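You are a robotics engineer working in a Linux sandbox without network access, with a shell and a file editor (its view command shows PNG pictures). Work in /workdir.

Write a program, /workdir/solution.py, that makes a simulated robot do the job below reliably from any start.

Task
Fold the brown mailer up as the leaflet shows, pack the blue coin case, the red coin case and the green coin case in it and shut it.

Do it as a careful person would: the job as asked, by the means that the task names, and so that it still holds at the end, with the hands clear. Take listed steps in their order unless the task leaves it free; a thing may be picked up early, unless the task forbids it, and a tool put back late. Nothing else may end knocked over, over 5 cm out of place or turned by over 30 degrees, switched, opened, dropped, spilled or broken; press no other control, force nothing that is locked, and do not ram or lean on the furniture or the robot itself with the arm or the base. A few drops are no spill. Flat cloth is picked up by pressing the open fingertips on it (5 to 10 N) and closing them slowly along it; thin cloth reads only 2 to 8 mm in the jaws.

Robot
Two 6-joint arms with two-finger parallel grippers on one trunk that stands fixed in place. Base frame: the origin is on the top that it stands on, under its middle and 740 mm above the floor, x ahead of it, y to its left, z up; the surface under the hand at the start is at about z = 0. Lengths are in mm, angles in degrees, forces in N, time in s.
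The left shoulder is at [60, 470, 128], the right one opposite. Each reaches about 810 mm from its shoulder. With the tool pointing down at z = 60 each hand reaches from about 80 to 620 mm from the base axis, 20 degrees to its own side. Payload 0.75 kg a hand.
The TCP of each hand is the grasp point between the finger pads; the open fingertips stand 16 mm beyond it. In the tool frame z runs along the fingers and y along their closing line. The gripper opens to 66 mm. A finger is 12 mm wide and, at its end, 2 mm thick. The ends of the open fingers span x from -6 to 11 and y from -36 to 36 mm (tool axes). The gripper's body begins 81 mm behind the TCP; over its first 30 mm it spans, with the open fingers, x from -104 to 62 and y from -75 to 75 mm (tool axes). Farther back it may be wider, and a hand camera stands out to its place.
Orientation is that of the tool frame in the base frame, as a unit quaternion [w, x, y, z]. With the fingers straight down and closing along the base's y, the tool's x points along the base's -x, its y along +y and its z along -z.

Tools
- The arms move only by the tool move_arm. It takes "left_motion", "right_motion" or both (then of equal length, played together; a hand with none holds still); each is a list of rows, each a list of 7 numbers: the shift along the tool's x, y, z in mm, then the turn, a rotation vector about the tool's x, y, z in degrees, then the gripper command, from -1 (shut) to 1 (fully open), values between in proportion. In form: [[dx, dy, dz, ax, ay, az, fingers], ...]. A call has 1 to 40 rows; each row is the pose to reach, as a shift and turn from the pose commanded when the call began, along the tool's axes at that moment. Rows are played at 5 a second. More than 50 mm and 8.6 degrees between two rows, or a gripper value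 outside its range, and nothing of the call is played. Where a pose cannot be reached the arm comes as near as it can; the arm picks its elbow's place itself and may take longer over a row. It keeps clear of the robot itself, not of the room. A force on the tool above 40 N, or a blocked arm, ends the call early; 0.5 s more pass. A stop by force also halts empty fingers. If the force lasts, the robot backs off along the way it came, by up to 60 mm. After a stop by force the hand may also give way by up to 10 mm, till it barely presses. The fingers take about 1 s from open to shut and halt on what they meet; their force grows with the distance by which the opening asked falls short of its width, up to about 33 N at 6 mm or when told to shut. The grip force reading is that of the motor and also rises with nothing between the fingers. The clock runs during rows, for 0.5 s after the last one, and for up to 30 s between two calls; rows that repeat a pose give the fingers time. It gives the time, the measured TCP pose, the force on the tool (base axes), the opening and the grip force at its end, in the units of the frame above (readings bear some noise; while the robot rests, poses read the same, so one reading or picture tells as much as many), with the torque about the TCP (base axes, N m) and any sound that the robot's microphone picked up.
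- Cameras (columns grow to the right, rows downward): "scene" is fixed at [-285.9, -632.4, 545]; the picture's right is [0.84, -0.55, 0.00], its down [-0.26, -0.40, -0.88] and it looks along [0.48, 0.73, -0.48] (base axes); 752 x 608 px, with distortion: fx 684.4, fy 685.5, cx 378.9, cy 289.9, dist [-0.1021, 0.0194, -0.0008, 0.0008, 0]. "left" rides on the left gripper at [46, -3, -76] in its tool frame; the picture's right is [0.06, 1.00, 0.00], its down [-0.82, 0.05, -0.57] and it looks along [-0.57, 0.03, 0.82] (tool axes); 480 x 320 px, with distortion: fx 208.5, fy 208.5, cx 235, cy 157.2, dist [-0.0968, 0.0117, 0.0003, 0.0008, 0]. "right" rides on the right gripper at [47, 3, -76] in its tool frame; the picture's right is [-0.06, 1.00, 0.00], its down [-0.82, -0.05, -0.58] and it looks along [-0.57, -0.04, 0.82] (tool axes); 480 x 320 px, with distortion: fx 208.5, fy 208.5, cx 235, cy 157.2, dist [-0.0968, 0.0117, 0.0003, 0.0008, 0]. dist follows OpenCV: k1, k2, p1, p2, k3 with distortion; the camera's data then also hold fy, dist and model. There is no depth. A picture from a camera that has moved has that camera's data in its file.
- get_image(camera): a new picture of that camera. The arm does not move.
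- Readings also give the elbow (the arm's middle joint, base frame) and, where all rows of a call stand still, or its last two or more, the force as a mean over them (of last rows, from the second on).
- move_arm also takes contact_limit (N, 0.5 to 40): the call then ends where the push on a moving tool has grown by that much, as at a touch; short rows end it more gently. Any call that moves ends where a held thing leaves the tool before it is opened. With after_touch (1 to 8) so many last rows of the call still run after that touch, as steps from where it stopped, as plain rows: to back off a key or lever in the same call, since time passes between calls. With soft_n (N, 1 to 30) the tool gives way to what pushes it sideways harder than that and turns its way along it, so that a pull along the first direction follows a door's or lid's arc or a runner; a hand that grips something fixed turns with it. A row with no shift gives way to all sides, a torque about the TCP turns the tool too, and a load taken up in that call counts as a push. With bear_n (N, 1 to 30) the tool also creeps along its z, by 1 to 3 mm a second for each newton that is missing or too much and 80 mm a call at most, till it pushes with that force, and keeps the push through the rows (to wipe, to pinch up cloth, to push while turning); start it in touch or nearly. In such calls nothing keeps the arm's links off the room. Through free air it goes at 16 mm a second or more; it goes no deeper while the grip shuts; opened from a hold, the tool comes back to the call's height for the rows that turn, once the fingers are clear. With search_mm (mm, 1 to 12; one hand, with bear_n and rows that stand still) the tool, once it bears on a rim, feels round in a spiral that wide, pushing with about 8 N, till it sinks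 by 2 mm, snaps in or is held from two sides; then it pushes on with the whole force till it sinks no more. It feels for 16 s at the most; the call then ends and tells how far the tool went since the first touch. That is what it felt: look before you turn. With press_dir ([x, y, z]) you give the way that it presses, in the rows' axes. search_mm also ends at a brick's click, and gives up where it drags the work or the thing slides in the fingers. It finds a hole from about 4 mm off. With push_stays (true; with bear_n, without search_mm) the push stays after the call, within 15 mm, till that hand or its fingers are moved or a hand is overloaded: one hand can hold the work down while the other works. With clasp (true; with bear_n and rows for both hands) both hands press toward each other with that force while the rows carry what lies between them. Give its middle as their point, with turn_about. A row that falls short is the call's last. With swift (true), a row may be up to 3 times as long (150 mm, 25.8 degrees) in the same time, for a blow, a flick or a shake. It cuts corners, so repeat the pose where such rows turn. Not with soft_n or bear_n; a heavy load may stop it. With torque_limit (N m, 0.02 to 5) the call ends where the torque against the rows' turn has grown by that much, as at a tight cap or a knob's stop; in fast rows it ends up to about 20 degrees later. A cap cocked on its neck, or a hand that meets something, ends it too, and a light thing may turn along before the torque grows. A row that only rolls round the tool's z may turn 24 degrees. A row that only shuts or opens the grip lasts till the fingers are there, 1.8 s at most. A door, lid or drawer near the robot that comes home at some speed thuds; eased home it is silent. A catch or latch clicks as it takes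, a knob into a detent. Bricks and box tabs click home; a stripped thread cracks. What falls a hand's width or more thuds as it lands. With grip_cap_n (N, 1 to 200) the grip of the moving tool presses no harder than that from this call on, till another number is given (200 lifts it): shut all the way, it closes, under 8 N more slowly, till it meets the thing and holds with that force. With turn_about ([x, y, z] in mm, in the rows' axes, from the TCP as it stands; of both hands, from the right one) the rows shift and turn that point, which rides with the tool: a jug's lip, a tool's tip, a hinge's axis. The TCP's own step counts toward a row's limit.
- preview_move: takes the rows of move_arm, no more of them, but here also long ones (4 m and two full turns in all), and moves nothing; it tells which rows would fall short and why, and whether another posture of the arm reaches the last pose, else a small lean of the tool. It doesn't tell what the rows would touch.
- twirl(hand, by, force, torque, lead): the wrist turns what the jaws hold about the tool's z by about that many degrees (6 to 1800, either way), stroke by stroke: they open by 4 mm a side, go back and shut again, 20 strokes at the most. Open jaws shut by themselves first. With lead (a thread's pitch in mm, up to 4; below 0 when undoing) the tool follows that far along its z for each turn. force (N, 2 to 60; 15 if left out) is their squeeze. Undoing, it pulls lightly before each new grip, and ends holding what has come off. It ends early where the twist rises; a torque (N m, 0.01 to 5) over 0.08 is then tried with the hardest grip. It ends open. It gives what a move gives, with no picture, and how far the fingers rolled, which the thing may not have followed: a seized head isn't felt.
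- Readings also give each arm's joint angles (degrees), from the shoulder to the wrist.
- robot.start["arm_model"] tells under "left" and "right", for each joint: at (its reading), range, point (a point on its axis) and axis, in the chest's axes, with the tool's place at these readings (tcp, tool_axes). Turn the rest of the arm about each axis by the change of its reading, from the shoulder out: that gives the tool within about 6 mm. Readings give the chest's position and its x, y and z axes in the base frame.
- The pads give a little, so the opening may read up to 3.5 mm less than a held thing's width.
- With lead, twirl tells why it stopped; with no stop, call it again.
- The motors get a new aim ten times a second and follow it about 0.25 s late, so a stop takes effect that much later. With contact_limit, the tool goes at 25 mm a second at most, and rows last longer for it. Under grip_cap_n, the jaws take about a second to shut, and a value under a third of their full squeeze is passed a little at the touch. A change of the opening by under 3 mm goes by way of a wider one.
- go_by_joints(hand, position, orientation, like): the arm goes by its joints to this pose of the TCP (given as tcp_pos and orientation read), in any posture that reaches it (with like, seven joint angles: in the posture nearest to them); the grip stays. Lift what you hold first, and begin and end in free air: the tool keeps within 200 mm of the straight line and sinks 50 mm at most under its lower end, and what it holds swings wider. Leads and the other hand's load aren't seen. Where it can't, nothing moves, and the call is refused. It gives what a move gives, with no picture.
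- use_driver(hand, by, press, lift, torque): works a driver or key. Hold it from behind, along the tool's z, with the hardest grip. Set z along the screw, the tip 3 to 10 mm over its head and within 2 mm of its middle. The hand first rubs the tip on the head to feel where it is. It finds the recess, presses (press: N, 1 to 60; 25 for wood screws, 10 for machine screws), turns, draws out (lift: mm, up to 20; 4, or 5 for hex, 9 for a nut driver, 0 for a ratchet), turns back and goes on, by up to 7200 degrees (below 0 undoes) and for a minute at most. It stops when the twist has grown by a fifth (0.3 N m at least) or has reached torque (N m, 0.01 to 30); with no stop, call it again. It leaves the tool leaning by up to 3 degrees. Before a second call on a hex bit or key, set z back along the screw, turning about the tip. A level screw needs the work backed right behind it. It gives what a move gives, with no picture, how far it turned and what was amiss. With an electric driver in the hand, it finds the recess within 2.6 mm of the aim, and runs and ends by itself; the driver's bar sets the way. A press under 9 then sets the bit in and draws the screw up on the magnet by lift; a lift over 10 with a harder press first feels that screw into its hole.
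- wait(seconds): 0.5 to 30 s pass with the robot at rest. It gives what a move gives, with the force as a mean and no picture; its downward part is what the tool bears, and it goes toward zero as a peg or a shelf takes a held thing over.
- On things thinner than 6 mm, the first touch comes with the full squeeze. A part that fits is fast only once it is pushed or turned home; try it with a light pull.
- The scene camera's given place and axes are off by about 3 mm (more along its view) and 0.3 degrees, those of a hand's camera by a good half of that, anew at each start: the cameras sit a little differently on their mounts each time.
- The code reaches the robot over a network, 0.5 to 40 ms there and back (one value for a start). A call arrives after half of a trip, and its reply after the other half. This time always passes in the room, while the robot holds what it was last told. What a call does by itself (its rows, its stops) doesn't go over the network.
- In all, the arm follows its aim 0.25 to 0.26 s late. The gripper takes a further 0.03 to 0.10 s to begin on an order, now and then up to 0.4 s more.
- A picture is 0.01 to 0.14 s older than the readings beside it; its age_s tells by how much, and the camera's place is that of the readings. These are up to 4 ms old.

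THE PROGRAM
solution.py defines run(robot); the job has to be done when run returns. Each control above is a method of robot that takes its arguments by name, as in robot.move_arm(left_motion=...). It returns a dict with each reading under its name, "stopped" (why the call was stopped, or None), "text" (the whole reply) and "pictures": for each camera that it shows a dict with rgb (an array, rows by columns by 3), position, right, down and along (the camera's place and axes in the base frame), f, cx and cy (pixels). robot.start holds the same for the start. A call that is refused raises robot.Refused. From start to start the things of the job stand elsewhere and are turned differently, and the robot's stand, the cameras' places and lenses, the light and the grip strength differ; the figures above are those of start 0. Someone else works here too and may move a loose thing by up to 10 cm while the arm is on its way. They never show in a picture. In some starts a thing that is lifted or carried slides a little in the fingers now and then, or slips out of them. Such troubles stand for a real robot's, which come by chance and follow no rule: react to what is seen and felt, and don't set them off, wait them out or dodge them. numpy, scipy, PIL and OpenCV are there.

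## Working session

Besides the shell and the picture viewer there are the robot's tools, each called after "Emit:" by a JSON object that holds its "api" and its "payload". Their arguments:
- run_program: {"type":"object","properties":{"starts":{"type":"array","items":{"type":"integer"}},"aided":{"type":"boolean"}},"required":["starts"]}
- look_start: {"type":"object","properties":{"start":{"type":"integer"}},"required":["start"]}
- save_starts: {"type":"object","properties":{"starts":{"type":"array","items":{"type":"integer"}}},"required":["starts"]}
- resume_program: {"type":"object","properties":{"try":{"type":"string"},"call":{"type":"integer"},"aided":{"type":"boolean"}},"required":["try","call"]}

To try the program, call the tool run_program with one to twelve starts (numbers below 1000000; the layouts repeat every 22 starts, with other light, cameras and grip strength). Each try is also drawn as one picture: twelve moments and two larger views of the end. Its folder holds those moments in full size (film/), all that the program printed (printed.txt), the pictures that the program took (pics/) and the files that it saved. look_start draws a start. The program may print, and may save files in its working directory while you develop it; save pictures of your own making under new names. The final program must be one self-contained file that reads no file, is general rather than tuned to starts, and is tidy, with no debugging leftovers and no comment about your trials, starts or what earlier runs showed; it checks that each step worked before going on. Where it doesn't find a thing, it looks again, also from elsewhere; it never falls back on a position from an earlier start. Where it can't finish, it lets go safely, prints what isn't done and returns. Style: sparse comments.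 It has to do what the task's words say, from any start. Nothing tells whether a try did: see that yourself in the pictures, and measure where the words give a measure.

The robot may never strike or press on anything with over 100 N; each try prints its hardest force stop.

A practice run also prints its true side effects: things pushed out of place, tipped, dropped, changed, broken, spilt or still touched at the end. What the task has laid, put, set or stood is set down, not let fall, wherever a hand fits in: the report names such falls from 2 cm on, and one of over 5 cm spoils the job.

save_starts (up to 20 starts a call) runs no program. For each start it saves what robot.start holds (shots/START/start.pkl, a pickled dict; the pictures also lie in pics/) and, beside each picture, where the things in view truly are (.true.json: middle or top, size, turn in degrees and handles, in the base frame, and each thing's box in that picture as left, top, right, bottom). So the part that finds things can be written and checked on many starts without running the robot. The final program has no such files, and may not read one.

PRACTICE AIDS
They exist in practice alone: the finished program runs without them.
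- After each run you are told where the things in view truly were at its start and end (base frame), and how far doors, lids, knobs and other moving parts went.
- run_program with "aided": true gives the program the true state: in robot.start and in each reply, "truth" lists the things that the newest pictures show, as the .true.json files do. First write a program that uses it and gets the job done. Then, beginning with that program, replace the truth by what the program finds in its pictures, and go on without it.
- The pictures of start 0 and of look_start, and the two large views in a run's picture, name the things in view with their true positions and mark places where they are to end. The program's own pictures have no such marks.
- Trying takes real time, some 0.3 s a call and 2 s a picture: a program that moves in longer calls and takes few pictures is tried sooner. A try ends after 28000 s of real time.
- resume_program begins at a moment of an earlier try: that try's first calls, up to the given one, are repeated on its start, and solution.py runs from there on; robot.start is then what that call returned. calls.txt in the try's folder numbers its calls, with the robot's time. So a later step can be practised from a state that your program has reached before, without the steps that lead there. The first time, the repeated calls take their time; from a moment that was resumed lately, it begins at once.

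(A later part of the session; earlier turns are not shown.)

```bash
cd /workdir && sed -n 255,640p src/job.py
```

```text
        L, R = self.left, self.right
        for _ in range(4):
            shot, _ = self.view_cloth()
            found = self.tracker.locate([shot], 48, 15, [[]])
            self.log(found)  # dev
            if not found: raise Stuck('the blank is out of sight')
            clinging = self.cloth_at_tuck(shot)
            self.robot.say('      clinging', len(clinging), clinging[:3].tolist())  # dev
            if len(clinging) < 4: return
            fold = self.at(288, np.median(clinging[:5, 1]), 3, 180, -3, 0, 44)
            way = unit(fold[:2] - R.pose[:2])
            R.bear(R.pose[2], 30)
            self.hold(L, fold, raised(fold, 60), force=8)
            L.play([L.moved(gap=gap) for gap in span(44, 1, 6)] + [L.moved(gap=1)] * 2)  # Shut hard, the fingers snag it.
            self.note('pinched', L)  # dev
            L.follow([L.unload(3), loaded(np.r_[L.aim[:2] + 40 * way, 8, L.aim[3:]], [*12 * way, 0])], step=8)
            self.note('pulled', L)  # dev
            L.follow([loaded(np.r_[L.pose[:2], L.aim[2:]], [0, 0, 0])] + [loaded(np.r_[L.pose[:2], L.aim[2:6], 50, 0, 0, 0], [0, 0, 0])] * 2)
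            L.travel(L.moved(dz=70))
        raise Stuck('the cloth clings to the blank')

    def push_cloth_back(self):
        """Pushes back any part of the cloth that reaches into the room that the folding needs."""
        L, limit = self.left, 355
        grid = plane(np.arange(250, limit + 12, 3.), np.arange(20, 380, 3.), 3)
        for _ in range(5):
            _, cam = self.view_cloth()
            red = grid[cv2.erode(np.uint8(sample(cam, coloured(cam.rgb, 'red'), grid) > .5), np.ones((5, 5))) > 0]
            self.robot.say(f'[{self.robot.n}]   cloth', len(red), red[np.argmin(red[:, 0])] if len(red) else '')  # dev
            if not len(red) or red[:, 0].min() > limit: return
            nearest = red[np.argmin(red[:, 0])]
            x, y, _ = red[np.linalg.norm(red - nearest, axis=1) < 22].mean(0)
            press = reaching(L, spot(x, y, 2, 90, -3, -10, 0))
            self.hold(L, press, raised(press, 50), force=8)
            L.follow([reaching(L, L.moved(dx=limit + 42 - x))], step=12)
            self.let_go(L)
            L.travel(L.moved(dz=60))

    def lay_out(self):
        """Slides the blank till its front wall juts over the table's edge. Gives where along it a finger can get under."""
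        L = self.left
        def hook(): return 27 * np.sign(self.place[2] - 8)
        def off(): return np.array([self.table_edge - 26 - self.at(-112, hook(), 0, 0)[0], 205 + max(self.place[2], 0) - self.place[1]])
        def press(z, gap): return self.at(20, np.clip(225 - self.place[1], -45, 10), z, 0, -8, 8, gap)
        L.travel(self.at(130, 0, 150, 70, -15, 0, 66), press(110, 66))
        self.look(L, moved=6)
        if (np.abs(off()) < [6, 10]).all(): return hook()
        self.hold(L, press(CARD, 0), force=10)
        for _ in range(6):
            move, start = off(), L.pose[:2]
            if (np.abs(move) < [5, 10]).all():
                self.let_go(L)
                return hook()
            way = unit(move)
            force = [0, 0, 10 * way @ unit(start - SHOULDER['left'][:2]) - 17]  # Sliding away from the shoulder adds to the push.
            L.follow([loaded(L.aim, force), loaded(L.moved(*move * 1.15 + 3 * way), force)], step=16)
            self.tracker.x[:2] += L.pose[:2] - start
            self.look(L, moved=3 + .08 * np.linalg.norm(move))
        raise Stuck('the blank did not slide to the edge of the table')

    # Front and back wall

    @staticmethod
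    def edge_poses(pose):
        """pose makes a hand's pose from the way out of a crease, the height, the outward lean and the opening.
        Gives the way out, and the pose that puts the outer finger's tip at a distance and angle from the crease."""
        out = pose(201, 0, 0, 0)[:3] - pose(200, 0, 0, 0)[:3]
        def arc(r, angle, lean, gap):
            c, s = cs(angle)
            return by_finger(pose(r * c + 1.2 * s, 1.5 + r * s - 1.2 * c, lean, gap), out)
        return out, arc

    def front_wall(self):
        L, R = self.left, self.right
        if not self.begin(65, {'front': 83}): return
        hook, start = self.lay_out(), max(16, self.angles['front'] - 10)
        def pose(a, z, lean, gap): return self.at(-55.5 - a, hook, z, 90, -lean, 0, gap)
        out, arc = self.edge_poses(pose)
        def below(inward): return by_finger(pose(56.5 - inward, -14, 50, 50), out)
        def behind(angle): return arc(43.5, angle, *knots(angle, [(16, 42, 50), (30, 36, 50), (70, 30, 34), (90, 30, 26)]))
        flat = self.angles['front'] < 20
        L.travel(*[] if flat else [L.moved(dz=70)], self.at(-40, -10, 60 if flat else 90, 45, -20, 0, 50), raised(below(-16), 45) if flat else backed(behind(start), 50))
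        base = self.at(22, -32, CARD, -170 - self.place[2], *(rz(-self.place[2])[:2, :2] @ [25, -33]))
        self.hold(R, base, backed(base, 150), backed(base, 45))
        self.look(R, L, moved=3)
        if flat: L.follow([below(-16), below(12), arc(43.5, 0, 50, 50), behind(start)], step=9)
        self.note('begun', L)  # dev
        L.follow([behind(a) for a in span(start, 148, 6)], step=7)
        self.dwell(6)
        self.note('front held', L)  # dev
        L.follow([behind(a) for a in span(148, 81, 8)], step=10)
        L.travel(self.at(-70, -10, 85, 90, -15, 0, 34))
        self.expect(3, {('front ear', 1): -3, ('front ear', -1): -3})
        self.check(L, R)
        self.let_go(R)
        R.travel(backed(R.aim, 50), spot(215, 20, 90, -150, 10, -32, 0))

    def to_back_station(self):
        L, front = self.left, self.angles['front']
        def grip(): return self.at(self.on('front', [-84, 0, 1.5], {})[0] + 2, 45, 30, 90, 0, 0, 34)
        L.travel(raised(grip(), 42))
        self.look(L)
        L.follow([grip()], step=14)
        self.pinch(L, L.aim, .7, 5)
        self.expect(2, {'front': 89})
        self.carry(L, 'back wall', 0, 22)
        self.look(L)
        self.expect(3, {'front': front})

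    def crease_back(self):
        """Rocks the base up about the back crease, which leaves the lid standing off the table."""
        L, R = self.left, self.right
        hold = (-160, 8, -41)
        self.hold(R, self.at(84, -58, CARD, *hold), self.at(90, -95, 45, *hold))
        hand, crease = L.aim.copy(), self.at(55.5, 0, 0, 0)[:3]
        def tilted(a): return np.r_[crease + rot(self.way(0, 1), a) @ (hand[:3] - crease), hand[3], hand[4:6] + self.way(.6 * a, 0)[:2], hand[6:]]
        L.follow([tilted(a) for a in span(0, 30, 4)], step=12)
        self.note('top', R)  # dev
        L.follow([tilted(a) for a in span(30, 8, 4)], step=14)
        self.let_go(R)
        R.travel(self.at(40, -165, 60, *hold))
        L.follow([tilted(a) for a in span(8, 0, 4)], step=14)
        self.expect(3, {'back': 7})

    def let_front_go(self):
        L = self.left
        L.follow([opened(L.aim, 25)])
        L.travel(raised(L.aim, 55))

    def hold_flap(self):
        """Holds the blank down by its right flap, which springs up from the table."""
        R, hold = self.right, (-180, 8, -36)
        if R.bearing: return
        pose = self.at(-5, -150, CARD, *hold)
        R.travel(self.at(10, -160, 55, *hold), raised(pose, 22))
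        R.follow([pose], step=6)
        R.bear(CARD, 20)

    def back_wall(self):
        L, R = self.left, self.right
        if not self.begin(60, {'back': 80}): return
        self.to_back_station()
        if self.angles['back'] < 12: self.crease_back()
        self.let_front_go()
        def pose(a, z, lean, gap): return self.at(55.5 + a, np.interp(a, [-150, 100], [0, -35]), z, 90, lean, np.interp(a, [-100, 200], [18, -6]), gap)
        _, arc = self.edge_poses(pose)
        def behind(a, r=None):
            reach, lean, gap = knots(a, [(30, 200, 38, 50), (70, 200, 30, 34), (90, 200, 25, 26), (150, 203, -10, 26)])
            return arc(r or reach, a, lean, gap)
        def rise(): return self.angles['back'] + .7 * self.angles['lid']
        up = max(0, rise() - 12)
        L.travel(*[self.at(0, 20, 250, 90, 0, 0, 30)] * bool(up), self.at(110, 20, 135 + 2.5 * up, 90, 0, 0, 30), arc(230, 20 + up, 25, 50))
        self.hold_flap()
        self.look(L, R, moved=3)
        if rise() < 4: raise Stuck('the lid did not rise off the table')
        L.follow([behind(12 + up, 230), behind(4 + up, 228), behind(4 + up, 203), behind(12 + up)], step=9)
        self.note('under', L)  # dev
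        L.follow([behind(a) for a in span(12 + up, 45 + up, 5)], step=14)
        self.note('lid rising', L)  # dev
        L.follow([behind(a) for a in span(45 + up, 153, 5)], step=18)
        self.dwell(6)
        L.follow([behind(a) for a in span(153, 82, 5)], step=25)
        L.travel(L.moved(dz=40))
        self.expect(3, {'lid': 9, 'tuck': 1.5, ('back ear', 1): -2, ('back ear', -1): -2})
        self.check(L, R)

    def press_back(self):
        """Overbends the back crease from behind the lid, so that the wall stands upright."""
        L, R = self.left, self.right
        self.back_wall()
        self.begin(79, {'back': 87})
        if self.astray('back wall') and not R.bearing:
            self.to_back_station()
            self.let_front_go()
            L.travel(self.at(-30, 20, 250, 90, 0, 0, 0))
        self.hold_flap()
        def behind(angle, off=1, force=0.):
            c, s = cs(angle)
            x = self.at(*self.on('lid', [145, -15, -off], {'back': angle}), 90, max(136 - angle, -8), 0, 0)
            return loaded(x, force * self.way(-s, 0, c))
        L.travel(self.at(130, -15, 235, 90, 25, 0, 0), behind(self.angles['back'], 45))
        self.look(L, R)
        now = self.angles['back']
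        L.follow([behind(now)] + [behind(a, force=2.5) for a in span(now + 10, 153, 6)], step=12)
        self.dwell(6)
        self.note('back held', R)  # dev
        L.follow([behind(a) for a in span(153, 80, 6)], step=14)
        L.travel(behind(80, 45), self.at(130, -15, 235, 90, 25, 0, 0))
        self.expect(3, {'front': 80, ('back ear', 1): -10, ('back ear', -1): -10})
        self.check(L, R)
        self.let_go(R)
        R.travel(self.at(10, -190, 60, -180, 8, -36), self.at(10, -190, 100, -180, 8, -36), spot(280, -20, 110, -150, 10, -32, 0))
        L.travel(self.at(100, 30, 250, 90, 10, 0, 34))

    # Ears and side walls

    def hold_front(self):
        L, R = self.left, self.right
        if L.bearing: return
        R.swing(self.at(60, 230, 110, 60, -5, 48, 0, -1, place=STATIONS['right back ear']))
        L.travel(self.at(-10, 50, 250, 90, 0, 0, 34), self.at(-70, 60, 170, 90, -10, 10, 34))
        L.swing(self.at(-62, 60, 130, -90, -6, 25, 50))
        self.look(L, moved=3)
        def pose(u): return self.at(u, 54, 30, -90, -1.5, 29, 50)
        L.travel(raised(pose(-62.5), 50))
        L.follow([pose(-62.5)], step=14)
        self.pinch(L, pose(-56.5), .7, 5)
        self.expect(2, {'front': 87})

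    def hold_for_right_side(self):
        L, R = self.left, self.right
        if L.bearing and not self.astray('right wall', 20): return
        self.hold_front()
        R.travel(self.at(0, 175, 80, 40, -15, 35, 30, -1, place=STATIONS['right back ear']))
        self.carry(L, 'right wall')
        self.look(R)

    def hold_for_left_side(self):
        L, R = self.left, self.right
        if R.bearing: return
        self.let_wall_go(L)
        L.travel(self.at(-40, 130, 110, -45, -15, 30, 34), self.at(-10, 190, 100, 0, -10, 35, 0))
        self.take_side(R)
        self.carry(R, 'left wall')

    def ear(self, arm, name, side, cams):
        back = name == 'back ear'
        leans = np.c_[(0, 90, 162), cams, [(-8, 53), (-25, 35), (-36, 9)] if back else [(-9, 38), (-16, 37), (6, 31)]]
        def pose(angle, r=38, off=5):
            tip = self.on((name, 1), [78 if back else -84, 89.8 + r, -off], {(name, 1): angle})
            return self.at(*tip, *knots(angle, leans), 0, side)
        start = min(self.angles[name, side], -8)
        arm.travel(*[] if back else [self.at(-20, 165, 85, .7 * cams[0], -15, 30, 0, side)], pose(start, 85, 13))
        self.look(arm)
        arm.follow([pose(start, 38, 13)] + [pose(a) for a in span(start + 8, 162, 10)], step=11)
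        self.dwell(3)
        self.note(name + ' held', arm)  # dev
        if back and side < 0: self.expect(7, {'back': self.angles['back'] - 10})
        arm.follow([pose(a) for a in span(162, 75, 10)], step=12)
        arm.travel(pose(60, 85), *[] if back else [self.at(-10, 200, 75, .8 * cams[0], -4, 45, 60, side)])
        self.check(arm)

    def right_back_ear(self):
        if not self.begin(65, {('back ear', -1): 88}): return
        self.hold_front()
        self.carry(self.left, 'right back ear')
        self.ear(self.right, 'back ear', -1, (60, 28, 2))

    def straighten_back(self):
        """Folding the first ear leans the back wall out; this stands it up again by that ear."""
        R = self.right
        self.begin(79, {'back': 84})
        self.hold_for_right_side()
        def pose(angle, gap):
            return self.at(*self.on(('back ear', 1), [55.5 + 26, 89.8 + 33, 1.5], {'back': angle, ('back ear', 1): 88}), 0, 17 - .55 * angle, 3, gap, -1)
        now = max(self.angles['back'], 65)
        if now > 85: return
        R.travel(reaching(R, backed(pose(now, 36), 45)))
        R.follow([pose(now, 36)], step=12)
        self.pinch(R, R.aim, .7, 5)
        R.follow([loaded(pose(a, 0), [0, 0, -4]) for a in span(now, 91, 4)], step=5, turn=4)
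        self.note('ear down', R)  # dev
        R.follow([pose(89, 30), pose(89, 30)])
        R.travel(backed(R.aim, 55))
        self.check(R)

    def right_front_ear(self):
        if not self.begin(65, {('front ear', -1): 88}): return
        self.hold_for_right_side()
        self.ear(self.right, 'front ear', -1, (55, 65, 75))

    def left_back_ear(self):
        if not self.begin(65, {('back ear', 1): 88}): return
        self.hold_for_left_side()
        self.left.travel(self.at(40, 205, 80, 4, -8, 48, 0))
        self.ear(self.left, 'back ear', 1, (4, 4, 5))

    def left_front_ear(self):
        if not self.begin(65, {('front ear', 1): 88}): return
        self.hold_for_left_side()
        self.ear(self.left, 'front ear', 1, (5, 0, -5))

    def roll_wall(self, arm, holder, u, lean, skew):
        """Raises a side flap and rolls it over the ears."""
        side = SIDE[arm.hand]
        outer, top, inner = ((name, side) for name in ('outer', 'top', 'inner'))
        now = [self.angles[name] for name in (outer, top, inner)]
        flat, begun = sum(now) < 25, min(sum(now), 145)
        stages = [(0, 0, 0, 0) if flat else (begun, *now), *[(90, 90, 0, 0)] * int(begun < 80), (160, 90, 55, 15), (200, 90, 80, 30), (270, 90, 90, 90)]
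        def pose(turn, lv, gap, finger=1, r=38, force=0., off=0):
            angles = dict(zip([('outer', 1), ('top', 1), ('inner', 1)], knots(turn, stages)))
            cam, lu = np.interp(turn, [0, 90], [skew, .4 * skew]), np.interp(turn, [0, 90, 168, 200, 260], [-4, lean, lean - 8, lean - 8, lean])
            x = self.at(*self.on(('inner', 1), [u, 158.2 + r, -off], angles), cam * (lv > 0), lu, lv, gap, side)
            c, s = cs(turn)
            return loaded(by_finger(x, finger * self.way(0, side)), force * self.way(0, -side * s * (finger > 0), c))
        def behind(turn, **where):
            lv, gap, force = knots(turn, [(4, 45, 60, 0), (45, 36, 50, 1), (90, 30, 30, 1.5), (110, 30, 30, 2.5), (168, 32, 28, 3)])
            return pose(turn, lv, gap, force=force, **where)
        def astride(turn):
            v = (pose(turn, 0, 0)[:3] - self.at(0, 0, 0, 0)[:3]) @ self.way(0, side)
            return pose(turn, 0, np.interp(turn, [187, 215, 245], [114, 102, 97]) - v, -1, force=3)
        def raise_flap():
            arm.travel(raised(pose(0, 45, 60, r=70), 45))
            self.look(arm)
            down, pivot, roll = holder.aim.copy(), self.at(0, -93, 0, 0, side=side)[:3], 5.5 * side
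            holder.follow([spot(*pivot + rot(self.way(1, 0), roll) @ (down[:3] - pivot) + [0, 0, 3], down[3], *down[4:6] + self.way(0, -roll)[:2], 0)], step=10, turn=2)
            arm.follow([raised(pose(0, 45, 60, r=70), 8)], step=12)
            arm.follow([raised(pose(0, 45, 60), 8)], step=10)
            holder.follow([down], step=10, turn=2)
            self.expect(3, {outer: 7, top: 4, inner: 3})
            self.look(arm, moved=2)
            arm.follow([behind(t) for t in span(6, 90, 6)], step=12)
            self.expect(3, {outer: 83, top: 7, inner: 6})
            self.look(arm, holder, guesses=([], [(ANGLE[outer], 5, 6)]))
            if self.angles[outer] < 60: raise Stuck('the flap did not come up')
            self.note('flap up')  # dev
        if now[1] + now[2] > 30:
            # A flap that has sprung back half rolled is pushed by the inner finger, while the outer one backs the wall.
            arm.travel(raised(pose(begun, 30, 52, -1, off=25), 50))
            arm.follow([pose(begun, 30, 52, -1, off=25)] + [pose(t, 30, 52, -1, 34, 2) for t in span(begun, 195, 10)], step=8)
            self.note('rolled', arm)  # dev
            arm.follow([astride(215), astride(225)], step=7, turn=4)
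        else:
            if flat:
                raise_flap()
            else:
                arm.travel(behind(begun, r=95, off=10))
                arm.follow([behind(begun, off=10)])
            arm.follow([behind(t) for t in span(90 if flat else begun, 168, 10)], step=8)
            self.note('rolled', arm)  # dev
            arm.follow([pose(168, 28, 0, force=3), pose(168, 0, 0, force=3), astride(170), astride(170)], step=8)
            self.note('astride', arm)  # dev
            arm.follow([astride(t) for t in span(170, 225, 8)], step=7)
        self.note('half down', arm)  # dev
        if np.linalg.norm(arm.miss) > 14: raise Stuck('the inner wall does not go down')

    def side_wall(self, arm, holder, u, lean, skew):
        """Rolls a side wall, then squeezes it and rocks the hand, which lifts the tabs over the floor and sinks them in their slots."""
        side = SIDE[arm.hand]
        def pose(v, z, lv, gap, down=0):
            return loaded(by_finger(self.at(u, v, z, 0, lean, lv, gap, side), self.way(0, -side)), [0, 0, -down])
        def shut(lv, down): return opened(pose(84.9, 24, lv, 10 + .6 * max(-lv, 0), down), 0)
        above, astride = self.at(u - 12, 89.9, 80, 0, lean, 0, 34, side), self.at(u, 89.9, 26, 0, lean, 0, 34, side)
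        if self.begin(80, {('outer', side): 90, ('top', side): 80, ('inner', side): 100}):
            self.clicks_due = self.rig.clicks + 2
            self.roll_wall(arm, holder, u, lean, skew)
            arm.follow([pose(66, 28, -6, 38), pose(75, 24.5, -9, 29), pose(84.9, 24, -9, 15.5, 3)], step=5)
        else:
            arm.travel(above)
            arm.follow([pose(84.9, 32, 0, 20)])
            self.pinch(arm, pose(84.9, 32, 0, 10), 5, 13)
        self.bent = True
        arm.follow([shut(-9, 6)] * 3)
        self.note('squeezed', arm)  # dev
        for more in 2, 4, 6, 8:
            if self.rig.clicks >= self.clicks_due: break
            arm.follow([shut(3, 4)], turn=3)
            arm.follow([shut(-12 - min(more, 6 - 2 * side), 8 + more)], turn=3)
        self.note('rocked', arm)  # dev
        if self.rig.clicks < self.clicks_due: raise Stuck('the tabs did not click in')
        arm.follow([loaded(opened(arm.aim, 24), [0, 0, 0])] * 2)
        arm.follow([astride])
        arm.travel(above)
        self.expect(2, {('back ear', side): 90, ('front ear', side): 90})
        self.check(arm)

    def right_wall(self):
        self.hold_for_right_side()
        self.side_wall(self.right, self.left, -10, -12, 44)

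    def left_wall(self):
        self.hold_for_left_side()
        self.side_wall(self.left, self.right, -12, -10, 0)
        self.left.travel(self.at(-10, 130, 130, 0, -8, 0, 34), PARK['left'])

    # Packing

    def to_packing(self):
        L, R = self.left, self.right
        if R.bearing or self.astray('packing'):
            self.take_side(R)
            self.carry(R, 'packing')
            self.let_wall_go(R)
            self.look(R, L)
            R.travel(spot(235, -40, 110, 20, -14, -5))
```

```bash
cd /workdir && cat src/eye.py src/box.py
```

```text
NAMES = list(PANELS)
BOX, PLACE, LEVEL, SCENE = np.arange(6), np.array([0, 1, 5]), np.array([2, 3, 4]), np.arange(6, 12)
ZERO, PLAY, MOUNT = ({hand: np.arange(6) + 12 + 18 * i + 6 * k for i, hand in enumerate(HANDS)} for k in range(3))
ANGLE = {name: 48 + i for i, name in enumerate(NAMES[1:])}
SIZE = 48 + len(ANGLE)

def lineage(name): return [] if name == 'base' else [name] + lineage(PANELS[name][0])

def edge_points():
    """Points along the blank's cuts and creases: panel, place, direction, outward normal, and whether it is a crease."""
    def inside(name, p): return cv2.pointPolygonTest(np.array(PANELS[name][3], np.float32), (float(p[0]), float(p[1])), False) > 0
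    rows = []
    for i, (name, (parent, *_, outline)) in enumerate(PANELS.items()):
        for loop in [outline] + SLOTS * (name == 'base'):
            loop = np.array(loop, float)
            for a, b in zip(loop, np.roll(loop, -1, 0)):
                length = np.linalg.norm(b - a)
                if length < 7: continue
                t = (b - a) / length
                out = np.array([t[1], -t[0]])
                hole = len(loop) == 4 and np.ptp(loop[:, 1]) < 5
                out = -out if (cv2.pointPolygonTest(np.float32(loop), tuple(map(float, (a + b) / 2 + out)), False) > 0) != hole else out
                for s in np.arange(2.5, length - 2, 2.5):
                    p = a + t * s
                    across = [n for n in NAMES if inside(n, p + .4 * out) and not hole]
                    if across in ([], [parent]): rows.append((i, *p, *t, *out, bool(across)))
    rows = np.array(rows, float)
    flat = lambda xy, z=0.: np.c_[xy, np.full(len(xy), z)]
    return rows[:, 0].astype(int), flat(rows[:, 1:3], CARD / 2), flat(rows[:, 3:5]), flat(rows[:, 5:7]), rows[:, 7] > 0

EDGES = edge_points()
MOVES = np.array([[n in lineage(name) for n in ANGLE] for name in NAMES])
SHEET = np.full((880, 880), -1, np.int16)
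for i, name in enumerate(NAMES):
    cv2.fillPoly(SHEET, [np.int32(np.round((np.array(PANELS[name][3]) + [140, 220]) * 2))], i)

def visible_edges(angles, eye):
    """The edges that an eye at this place in the box's frame can see: panel, place, direction, and whether it is a mere line."""
    panel, point, along, out, crease = EDGES
    F = fold(angles)
    A, t = (np.array([F[n][k] for n in NAMES]) for k in (0, 1))
    turn = lambda v: np.einsum('nij,nj->ni', A[panel], v)
    point, along, out, up = turn(point) + t[panel], turn(along), turn(out), A[panel][:, :, 2]
    parent = np.array([NAMES.index(PANELS[n][0] or n) for n in NAMES])[panel]
    up2 = np.where(crease[:, None], A[parent][:, :, 2], up)
    facing = lambda v: (v * (eye - point)).sum(1) / np.linalg.norm(eye - point, axis=1)
    middle = (up + up2) / np.linalg.norm(up + up2, axis=1, keepdims=True)
    half = (middle * up).sum(1)
    parts = []
    for s in (1, -1):
        a, b = facing(s * up) > 0, facing(np.where(crease[:, None], s * up2, out)) > 0
        show = np.where(crease & ((s > 0) | (half > .97)), a & b, a | b)
        spot = point + s * middle * CARD / 2 / (np.maximum(half, .5) if s > 0 else np.ones_like(half))[:, None]
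        parts.append([v[show] for v in (panel, parent * crease + panel * ~crease, spot, along, crease & (half > .97))])
    panel, other, point, along, line = map(np.concatenate, zip(*parts))
    clear = point[:, 2] > -12
    for i in range(len(NAMES)):
        e, q = (eye - t[i]) @ A[i], (point - t[i]) @ A[i]
        for z in (.2, CARD - .2):
            with np.errstate(all='ignore'):
                k = (z - q[:, 2]) / (e[2] - q[:, 2])
            k = np.where((k > 0) & (k < 1), k, 0)
            cell = np.clip(np.round((q[:, :2] + k[:, None] * (e - q)[:, :2] + [140, 220]) * 2), 0, 879).astype(int)
            clear &= ~((k > 0) & (SHEET[cell[:, 1], cell[:, 0]] == i) & (panel != i) & (other != i))
    return panel[clear], point[clear], along[clear], line[clear]

class Shot:
    """A picture, with the readings that belong to it and the mask of what the robot hides."""
    def __init__(self, name, picture, reading):
        self.name, self.cam = name, Cam(picture)
        rgb = cv2.GaussianBlur(self.cam.rgb.astype(np.float32), (0, 0), .8)
        r, g, b = np.moveaxis(np.log(rgb + 12), 2, 0)
        self.tone = np.dstack([(r + g + b) / 3, 1.6 * (r - b), 2.5 * (g - (r + b) / 2)])
        dark = (rgb.max(2) < 48) | ((r - b < .2) & (np.abs(r - g) < .12) & (rgb.max(2) < 130))
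        block, fingers = np.ones((7, 7) if name in HANDS else (5, 5)), np.zeros(dark.shape, np.uint8)
        if name in HANDS:
            p, R = np.array(reading[name + '_tcp_pos']), q2R(reading[name + '_orientation'])
            self.q = read_joints(reading, name)
            self.mount = R.T @ (self.cam.p - p), R.T @ self.cam.C
            for s in (1, -1):
                uv = self.cam.project((FINGER + [0, reading[name + '_finger_gap'] / 2, 0]) * [1, s, 1], *self.mount)
                cv2.fillPoly(fingers, [np.int32(np.r_[uv, [[240 + 900 * s, uv[-1, 1] + 20], [240 + 900 * s, 900], [2 * uv[0, 0] - uv[1, 0], 900]]])], 1)
        self.unhidden, self.free = (cv2.erode(1 - hidden, block, borderValue=0).astype(np.float32)
                                    for hidden in (fingers, fingers | cv2.morphologyEx(dark.astype(np.uint8), cv2.MORPH_OPEN, block)))

    def peaks(self, uv, along, line, width, reach):
        """For each point, where up to five likely edges cross its normal, and how clear they are."""
        normal = along[:, ::-1] * [1, -1]
        off = np.arange(-reach - 8, reach + 8.1, .5 if reach < 12 else 1)
        step = off[1] - off[0]
        grid = uv[:, None, None] + normal[:, None, None] * off[:, None, None] + along[:, None, None] * np.arange(-6, 7, 2)[:, None]
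        gx, gy = np.moveaxis(grid.reshape(len(uv), -1, 2).astype(np.float32), 2, 0)
        strip = cv2.remap(self.tone, gx, gy, cv2.INTER_LINEAR, borderMode=cv2.BORDER_REPLICATE).reshape(*grid.shape[:3], 3).mean(2)
        free = cv2.remap(self.free, gx, gy, cv2.INTER_NEAREST).reshape(grid.shape[:3]).min(2)
        step_edge = np.linalg.norm(gaussian_filter1d(strip, .8 / step, 1, order=1), axis=2) / step
        valley = [gaussian_filter1d(strip[..., 0], s / step, 1, order=2) * (s / step) ** 2 for s in (1.6, 3.2)]
        strength = np.where(line[:, None], np.where((width > 1.5)[:, None], valley[1], valley[0]) / .007, step_edge / .016)
        a, b, c = strength[:, :-2], strength[:, 1:-1], strength[:, 2:]
        worth = np.where((b > a) & (b >= c) & (b > 0) & (np.abs(off[1:-1]) <= reach), b * b / (b * b + 1) + .15 * np.tanh(b / 6), 0) * free[:, 1:-1]
        top = np.argsort(-worth, 1)[:, :5]
        pick = lambda v: np.take_along_axis(v, top, 1)
        return off[1:-1][top] + step * pick((a - c) / np.minimum(2 * (a - 2 * b + c), -1e-6)), pick(worth)

    def edginess(self, level):
        """For twelve directions, how clear an edge runs through each pixel."""
        slopes = [cv2.Sobel(self.tone, -1, *d) / 8 for d in ((1, 0), (0, 1))]
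        for c, s in cs(np.arange(0, 180, 15)).T:
            stroke = cv2.line(np.zeros((13, 13), np.float32), *[(int(round(6 + k * c)), int(round(6 + k * s))) for k in (-6, 6)], 1)
            power = (cv2.filter2D(slopes[1] * c - slopes[0] * s, -1, stroke / stroke.sum()) ** 2).sum(2)
            yield power / (power + level ** 2)

def scan(cam, maps, point, along, middle, yaw, steps, turns):
    """Scores an outline on a picture's edge maps at a grid of places. Gives score, x, y and yaw, the best first."""
    maps = np.pad(maps, ((0, 0), (1, 1), (1, 1)))
    shifts = np.array([(middle[0] + a, middle[1] + b, 0) for a in steps for b in steps])
    found = []
    for turn in yaw + turns:
        X = shifts[:, None] + point @ rz(turn).T
        uv = cam.project(X)
        d = cam.project(X + along @ rz(turn).T) - uv
        cell = np.clip(np.round(uv + 1), 0, [cam.w + 1, cam.h + 1]).astype(int)
        score = maps[np.round(np.arctan2(d[..., 1], d[..., 0]) * 12 / np.pi).astype(int) % 12, cell[..., 1], cell[..., 0]].mean(1)
        found += [(score[i], *shifts[i, :2], turn) for i in np.argsort(-score)[:12]]
    return np.array(sorted(found, reverse=True))

def twists(axes, points):
    return np.c_[np.cross(points, axes), axes] * np.pi / 180

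def free_twists(axes, point):
    return np.r_[np.c_[axes, np.zeros((3, 3))], twists(axes, point)]

class Tracker:
    """A Kalman filter over the box's pose, its creases' angles, and the errors of the arms and cameras."""
    def __init__(self):
        self.x, self.P = np.zeros(SIZE), np.zeros((SIZE, SIZE))
        self.rng = np.random.default_rng(0)
        self.doubt(SCENE, [3, 3, 4, .3, .3, .3])
        for hand in HANDS:
            self.doubt(ZERO[hand], ZERO_SPREAD)
            self.doubt(PLAY[hand], PLAY_SPREAD)
            self.doubt(MOUNT[hand], [1.2, 1.2, 1.8, .2, .2, .2])

    def doubt(self, index, spread): self.P[index, index] += np.square(spread)

    def expect(self, index, value, spread):
        self.x[index], self.P[index], self.P[:, index] = value, 0, 0
        self.doubt(index, spread)

    @staticmethod
    def box(x): return x[:3], vec2R([x[3], x[4], 0]) @ rz(x[5])

    @staticmethod
    def angles(x): return {name: x[i] for name, i in ANGLE.items()}

    def camera(self, shot, x):
        """The camera's pose, and how each part of the state moves it."""
        moves = np.zeros((SIZE, 6))
        if shot.name in HANDS:
            hand, index = shot.name, MOUNT[shot.name]
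            points, axes, p, R = chain(hand, shot.q + x[ZERO[hand]] + x[PLAY[hand]])
            moves[ZERO[hand]] = moves[PLAY[hand]] = twists(axes, points)
            p, C = p + R @ shot.mount[0], R @ shot.mount[1]
        else:
            index, p, C = SCENE, shot.cam.p, shot.cam.C
        moves[index] = free_twists(C.T, p)
        return p + C @ x[index[:3]], C @ vec2R(x[index[3:]]), moves

    def edges(self, shot, x):
        """Evenly spread points of the box's outline in a picture, and how the state shifts them across it."""
        p, C, moves = self.camera(shot, x)
        origin, B = self.box(x)
        panel, point, along, line = visible_edges(self.angles(x), (p - origin) @ B)
        point, along = point @ B.T + origin, along @ B.T
        uv = shot.cam.project(point, p, C)
        along = shot.cam.project(point + along, p, C) - uv
        size = np.linalg.norm(along, axis=1)
        cell = np.clip(uv, 0, [shot.cam.w - 1, shot.cam.h - 1]).astype(int)
        good = (shot.free[cell[:, 1], cell[:, 0]] > 0) & (size > .12) & (size < 9)
        good &= np.diff(np.floor(np.cumsum(2.5 * size * good) / 10), prepend=0) > 0
        panel, point, uv, line, along = panel[good], point[good], uv[good], line[good], (along / (size[:, None] + 1e-9))[good]
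        normal = along[:, ::-1] * [1, -1]
        pull = np.stack([((shot.cam.project(point + e, p, C) - uv) * normal).sum(1) for e in np.eye(3) * .1], 1) * 10
        moves = -moves
        moves[BOX] = free_twists(np.eye(3), origin)
        F = fold(self.angles(x))
        for name, i in ANGLE.items():
            parent, at, way, _ = PANELS[name]
            A, t = F[parent]
            moves[i] = twists((B @ A @ [way[1], -way[0], 0])[None], B @ (A @ [*at, CARD / 2] + t) + origin)
        J = np.c_[pull, np.cross(point, pull)] @ moves.T
        J[:, 48:] *= MOVES[panel]
        return uv, along, line, np.linalg.norm(pull, axis=1), J

    def match(self, J, at, worth, noise, mean, root, tries):
        """The change of state that best lays the outline on the edges found, with each point's weight."""
        U, S, V = np.linalg.svd(J @ root, full_matrices=False)
        keep = max(3, (S > .7).sum())
        A, basis, base = U[:, :keep] * S[:keep], root @ V[:keep].T, J @ mean
        wide = np.linalg.norm(A, axis=1)
        def shares(z, sigma):
            return worth * np.exp(-.5 * ((at - (base + z @ A.T)[..., None]) / sigma[:, None]) ** 2) * (noise / sigma)[:, None] ** .5
        def score(z, sigma): return TRUST * np.log1p(shares(z, sigma).sum(2) / CLUTTER).sum(1) - .5 * (z * z).sum(1)
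        if tries:
            z = self.rng.normal(size=(tries, keep)) * np.where(np.arange(keep) < 7, 1.15, .3) * self.rng.uniform(.3, 1, (tries, 1)) ** .5
            z = z[np.argsort(-score(z, np.hypot(noise, .22 * wide)))[:40]]
            ladder = np.hypot(noise, np.geomspace(.3, .02, 12)[:, None] * wide)
        else:
            z = (V[:keep] @ np.linalg.lstsq(root, -mean, rcond=1e-6)[0])[None]
            ladder = noise * np.geomspace(1.8, 1, 6)[:, None]
        for sigma in ladder:
            share = shares(z, sigma)
            share /= share.sum(2, keepdims=True) + CLUTTER
            weight = TRUST * share.sum(2) / sigma ** 2
            H = np.swapaxes(weight[..., None] * A, 1, 2) @ A + np.eye(keep)
            z = np.linalg.solve(H, ((TRUST * (share * (at - base[:, None])).sum(2) / sigma ** 2) @ A)[..., None])[..., 0]
        scores = score(z, noise)
        best = np.argmax(scores)
        return mean + basis @ z[best], share[best].sum(1), scores[best]

    def placed(self, shot):
        """The picture's camera, put where it most likely stood."""
        cam = copy.copy(shot.cam)
        cam.p, cam.C, _ = self.camera(shot, self.x)
        return cam

    def search(self, shot, guess, reach, turn):
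        """The likeliest places of the box within this reach and turn of the supposed one."""
        x = self.x.copy()
        for index, value, _ in guess: x[index] = value
        cam, (origin, B) = self.placed(shot), self.box(x)
        _, point, along, _ = visible_edges(self.angles(x), (cam.p - origin) @ B)
        if len(point) < 40: return []
        point, along = (v[::max(1, len(v) // 130)] for v in (point, along))
        middle, maps = point.mean(0) * [1, 1, 0], []
        for edge in shot.edginess(.016):
            near = cv2.dilate(edge * shot.free, cv2.getStructuringElement(cv2.MORPH_ELLIPSE, (7, 7))) * shot.free
            maps.append((near - cv2.blur(near, (45, 45)) / (cv2.blur(shot.free, (45, 45)) + 1e-3)) * shot.free)
        places = []
        for _, *place in scan(cam, maps, point - middle, along, origin + B @ middle, self.x[5], np.arange(-reach, reach + 1, 6.), np.arange(-turn, turn + 1, 3.)):
            if len(places) < 5 and all((np.abs(np.subtract(place, other)) > [13, 13, 7]).any() for other in places): places.append(place)
        return [np.r_[place[:2] - (rz(place[2]) @ middle)[:2], place[2]] for place in places]

    def fit(self, shots, start=None):
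        """Fits the state to pictures. Gives a score, the state, its covariance, and how well each outline point matched."""
        x = self.x.copy() if start is None else start.copy()
        w, V = np.linalg.eigh(self.P)
        root = V[:, w > 1e-7] * np.sqrt(w[w > 1e-7])
        for tries in (1200, 500, 0, 0) if start is None else (0, 0):
            parts = []
            for shot in shots:
                uv, along, line, width, J = self.edges(shot, x)
                if len(uv) < 3: continue
                reach = np.clip(np.percentile(2.6 * np.linalg.norm(J @ root, axis=1) + np.abs(J @ (self.x - x)), 85), 6, 40) if tries else 6
                parts.append((J, *shot.peaks(uv, along, line, width, int(reach)), np.hypot(.75, .45 * width)))
            if not parts: return -99, self.x, self.P, np.zeros(1)
            J, at, worth, noise = map(np.concatenate, zip(*parts))
            change, share, score = self.match(J, at, worth, noise, self.x - x, root, tries)
            x += change
        A = J @ root * np.sqrt(TRUST * share)[:, None] / noise[:, None]
        return score - .2 * len(share), x, root @ np.linalg.solve(A.T @ A + np.eye(A.shape[1]), root.T), share

    def best(self, shots, guesses):
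        """The best of the fits that begin with each guess: a list of parts of the state, with their values and spreads.
        The first guess is the likeliest."""
        x, P, fits = self.x, self.P, []
        for guess in guesses:
            self.x, self.P = x.copy(), P.copy()
            for part in guess: self.expect(*part)
            fits.append(self.fit(shots))
        self.x, self.P = x, P
        self.fits = fits  # dev
        return max(fits, key=lambda fit: fit[0] + 3 * (fit is fits[0]))

    def accept(self, fit, points=25):
        _, x, P, share = fit
        good = len(share) >= points and share.mean() > .45
        self.quality = len(share), share.mean()  # dev
        if good: self.x, self.P = x, P
        return good

    def locate(self, shots, reach, turn, guesses):
        """Looks for the box all over this reach and turn."""
        tries = [[*guess, (PLACE, place, [8, 8, 4])] for guess in guesses for shot in shots for place in self.search(shot, guess, reach, turn)]
        if not tries: return False
        start = self.best(shots, tries)[1]
        x, P = self.x.copy(), self.P.copy()
        self.expect(PLACE, start[PLACE], [60, 60, 30])
        for index, *_ in guesses[0]: self.expect(index, start[index], 8)
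        if self.accept(self.fit(shots, start)): return True
        self.x, self.P = x, P
        return False

def both(half): return half + [(u, -v) for u, v in half[::-1]]

def blank():
    """Each panel's parent, a point on its crease, the way out from it, and its outline, all on the flat blank.
    u runs toward the lid and v to the left of that."""
    notch = [(-112.3, 10), (-105, 7), (-102, 0.01)]
    panels = {
        'base': (None, None, None, both([(-55.5, 93.4), (55.5, 93.4)])),
        'front': ('base', (-55.5, 0), (-1, 0), both([(-55.5, 89.8), (-112.3, 89.8)] + notch)),
        'back': ('base', (55.5, 0), (1, 0), both([(55.5, 89.8), (113.4, 89.8)])),
        'lid': ('back', (113.4, 0), (1, 0), both([(113.4, 82), (221.1, 82)])),
        'tuck': ('lid', (221.1, 0), (1, 0), both([(221.1, 76.5), (255, 76.5), (266.5, 71.5), (272, 60)]))}
    for s in (1, -1):
        def add(name, parent, v, outline):
            panels[name, s] = (parent, (0, s * v), (0, s), [(a, s * b) for a, b in outline])
        ear = [(58.5, 89.8), (58.5, 137.7), (62, 141.2), (94, 141.2), (109, 116), (111, 89.8)]
        add('back ear', 'back', 89.8, ear)
        add('front ear', 'front', 89.8, [(-a, b) for a, b in ear])
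        add('outer', 'base', 93.4, [(-56.8, 93.4), (-56.8, 151.2), (56.8, 151.2), (56.8, 93.4)])
        add('top', ('outer', s), 151.2, [(-52.5, 151.2), (-52.5, 158.2), (52.5, 158.2), (52.5, 151.2)])
        add('inner', ('top', s), 158.2, [(-52.5, 158.2), (-50.5, 214), (-39, 214), (-38, 216.6), (-20, 216.6), (-19, 214),
                                         (19, 214), (20, 216.6), (38, 216.6), (39, 214), (50.5, 214), (52.5, 158.2)])
        add('wing', 'lid', 82, [(117, 82), (117.5, 90), (120, 96), (129.5, 108), (146, 120), (162.5, 132.3), (197.6, 132.3), (216, 82)])
    return panels

PANELS = blank()
CARD = 3.
SLOTS = [[(a * u, b * v) for u, v in ((17, 84.5), (41, 84.5), (41, 88.5), (17, 88.5))] for a in (1, -1) for b in (1, -1)]

def fold(angles):
    """For each panel, the turn and shift that take it from the flat blank to its place at these angles."""
    out = {}
    for name, (parent, at, way, _) in PANELS.items():
        if parent is None:
            out[name] = np.eye(3), np.zeros(3)
            continue
        A, t = out[parent]
        h = np.array([*at, CARD / 2])
        R = rot([way[1], -way[0], 0], angles.get(name, 0))
        out[name] = A @ R, t + A @ (h - R @ h)
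    return out

def held(cam, lu=0, lv=0):
    """A hand that points down with its camera toward this bearing, then leans its wrist toward +u and +v."""
    return vec2R([-lv, lu, 0]) @ rz(cam) @ np.diag([1., -1, -1])
```

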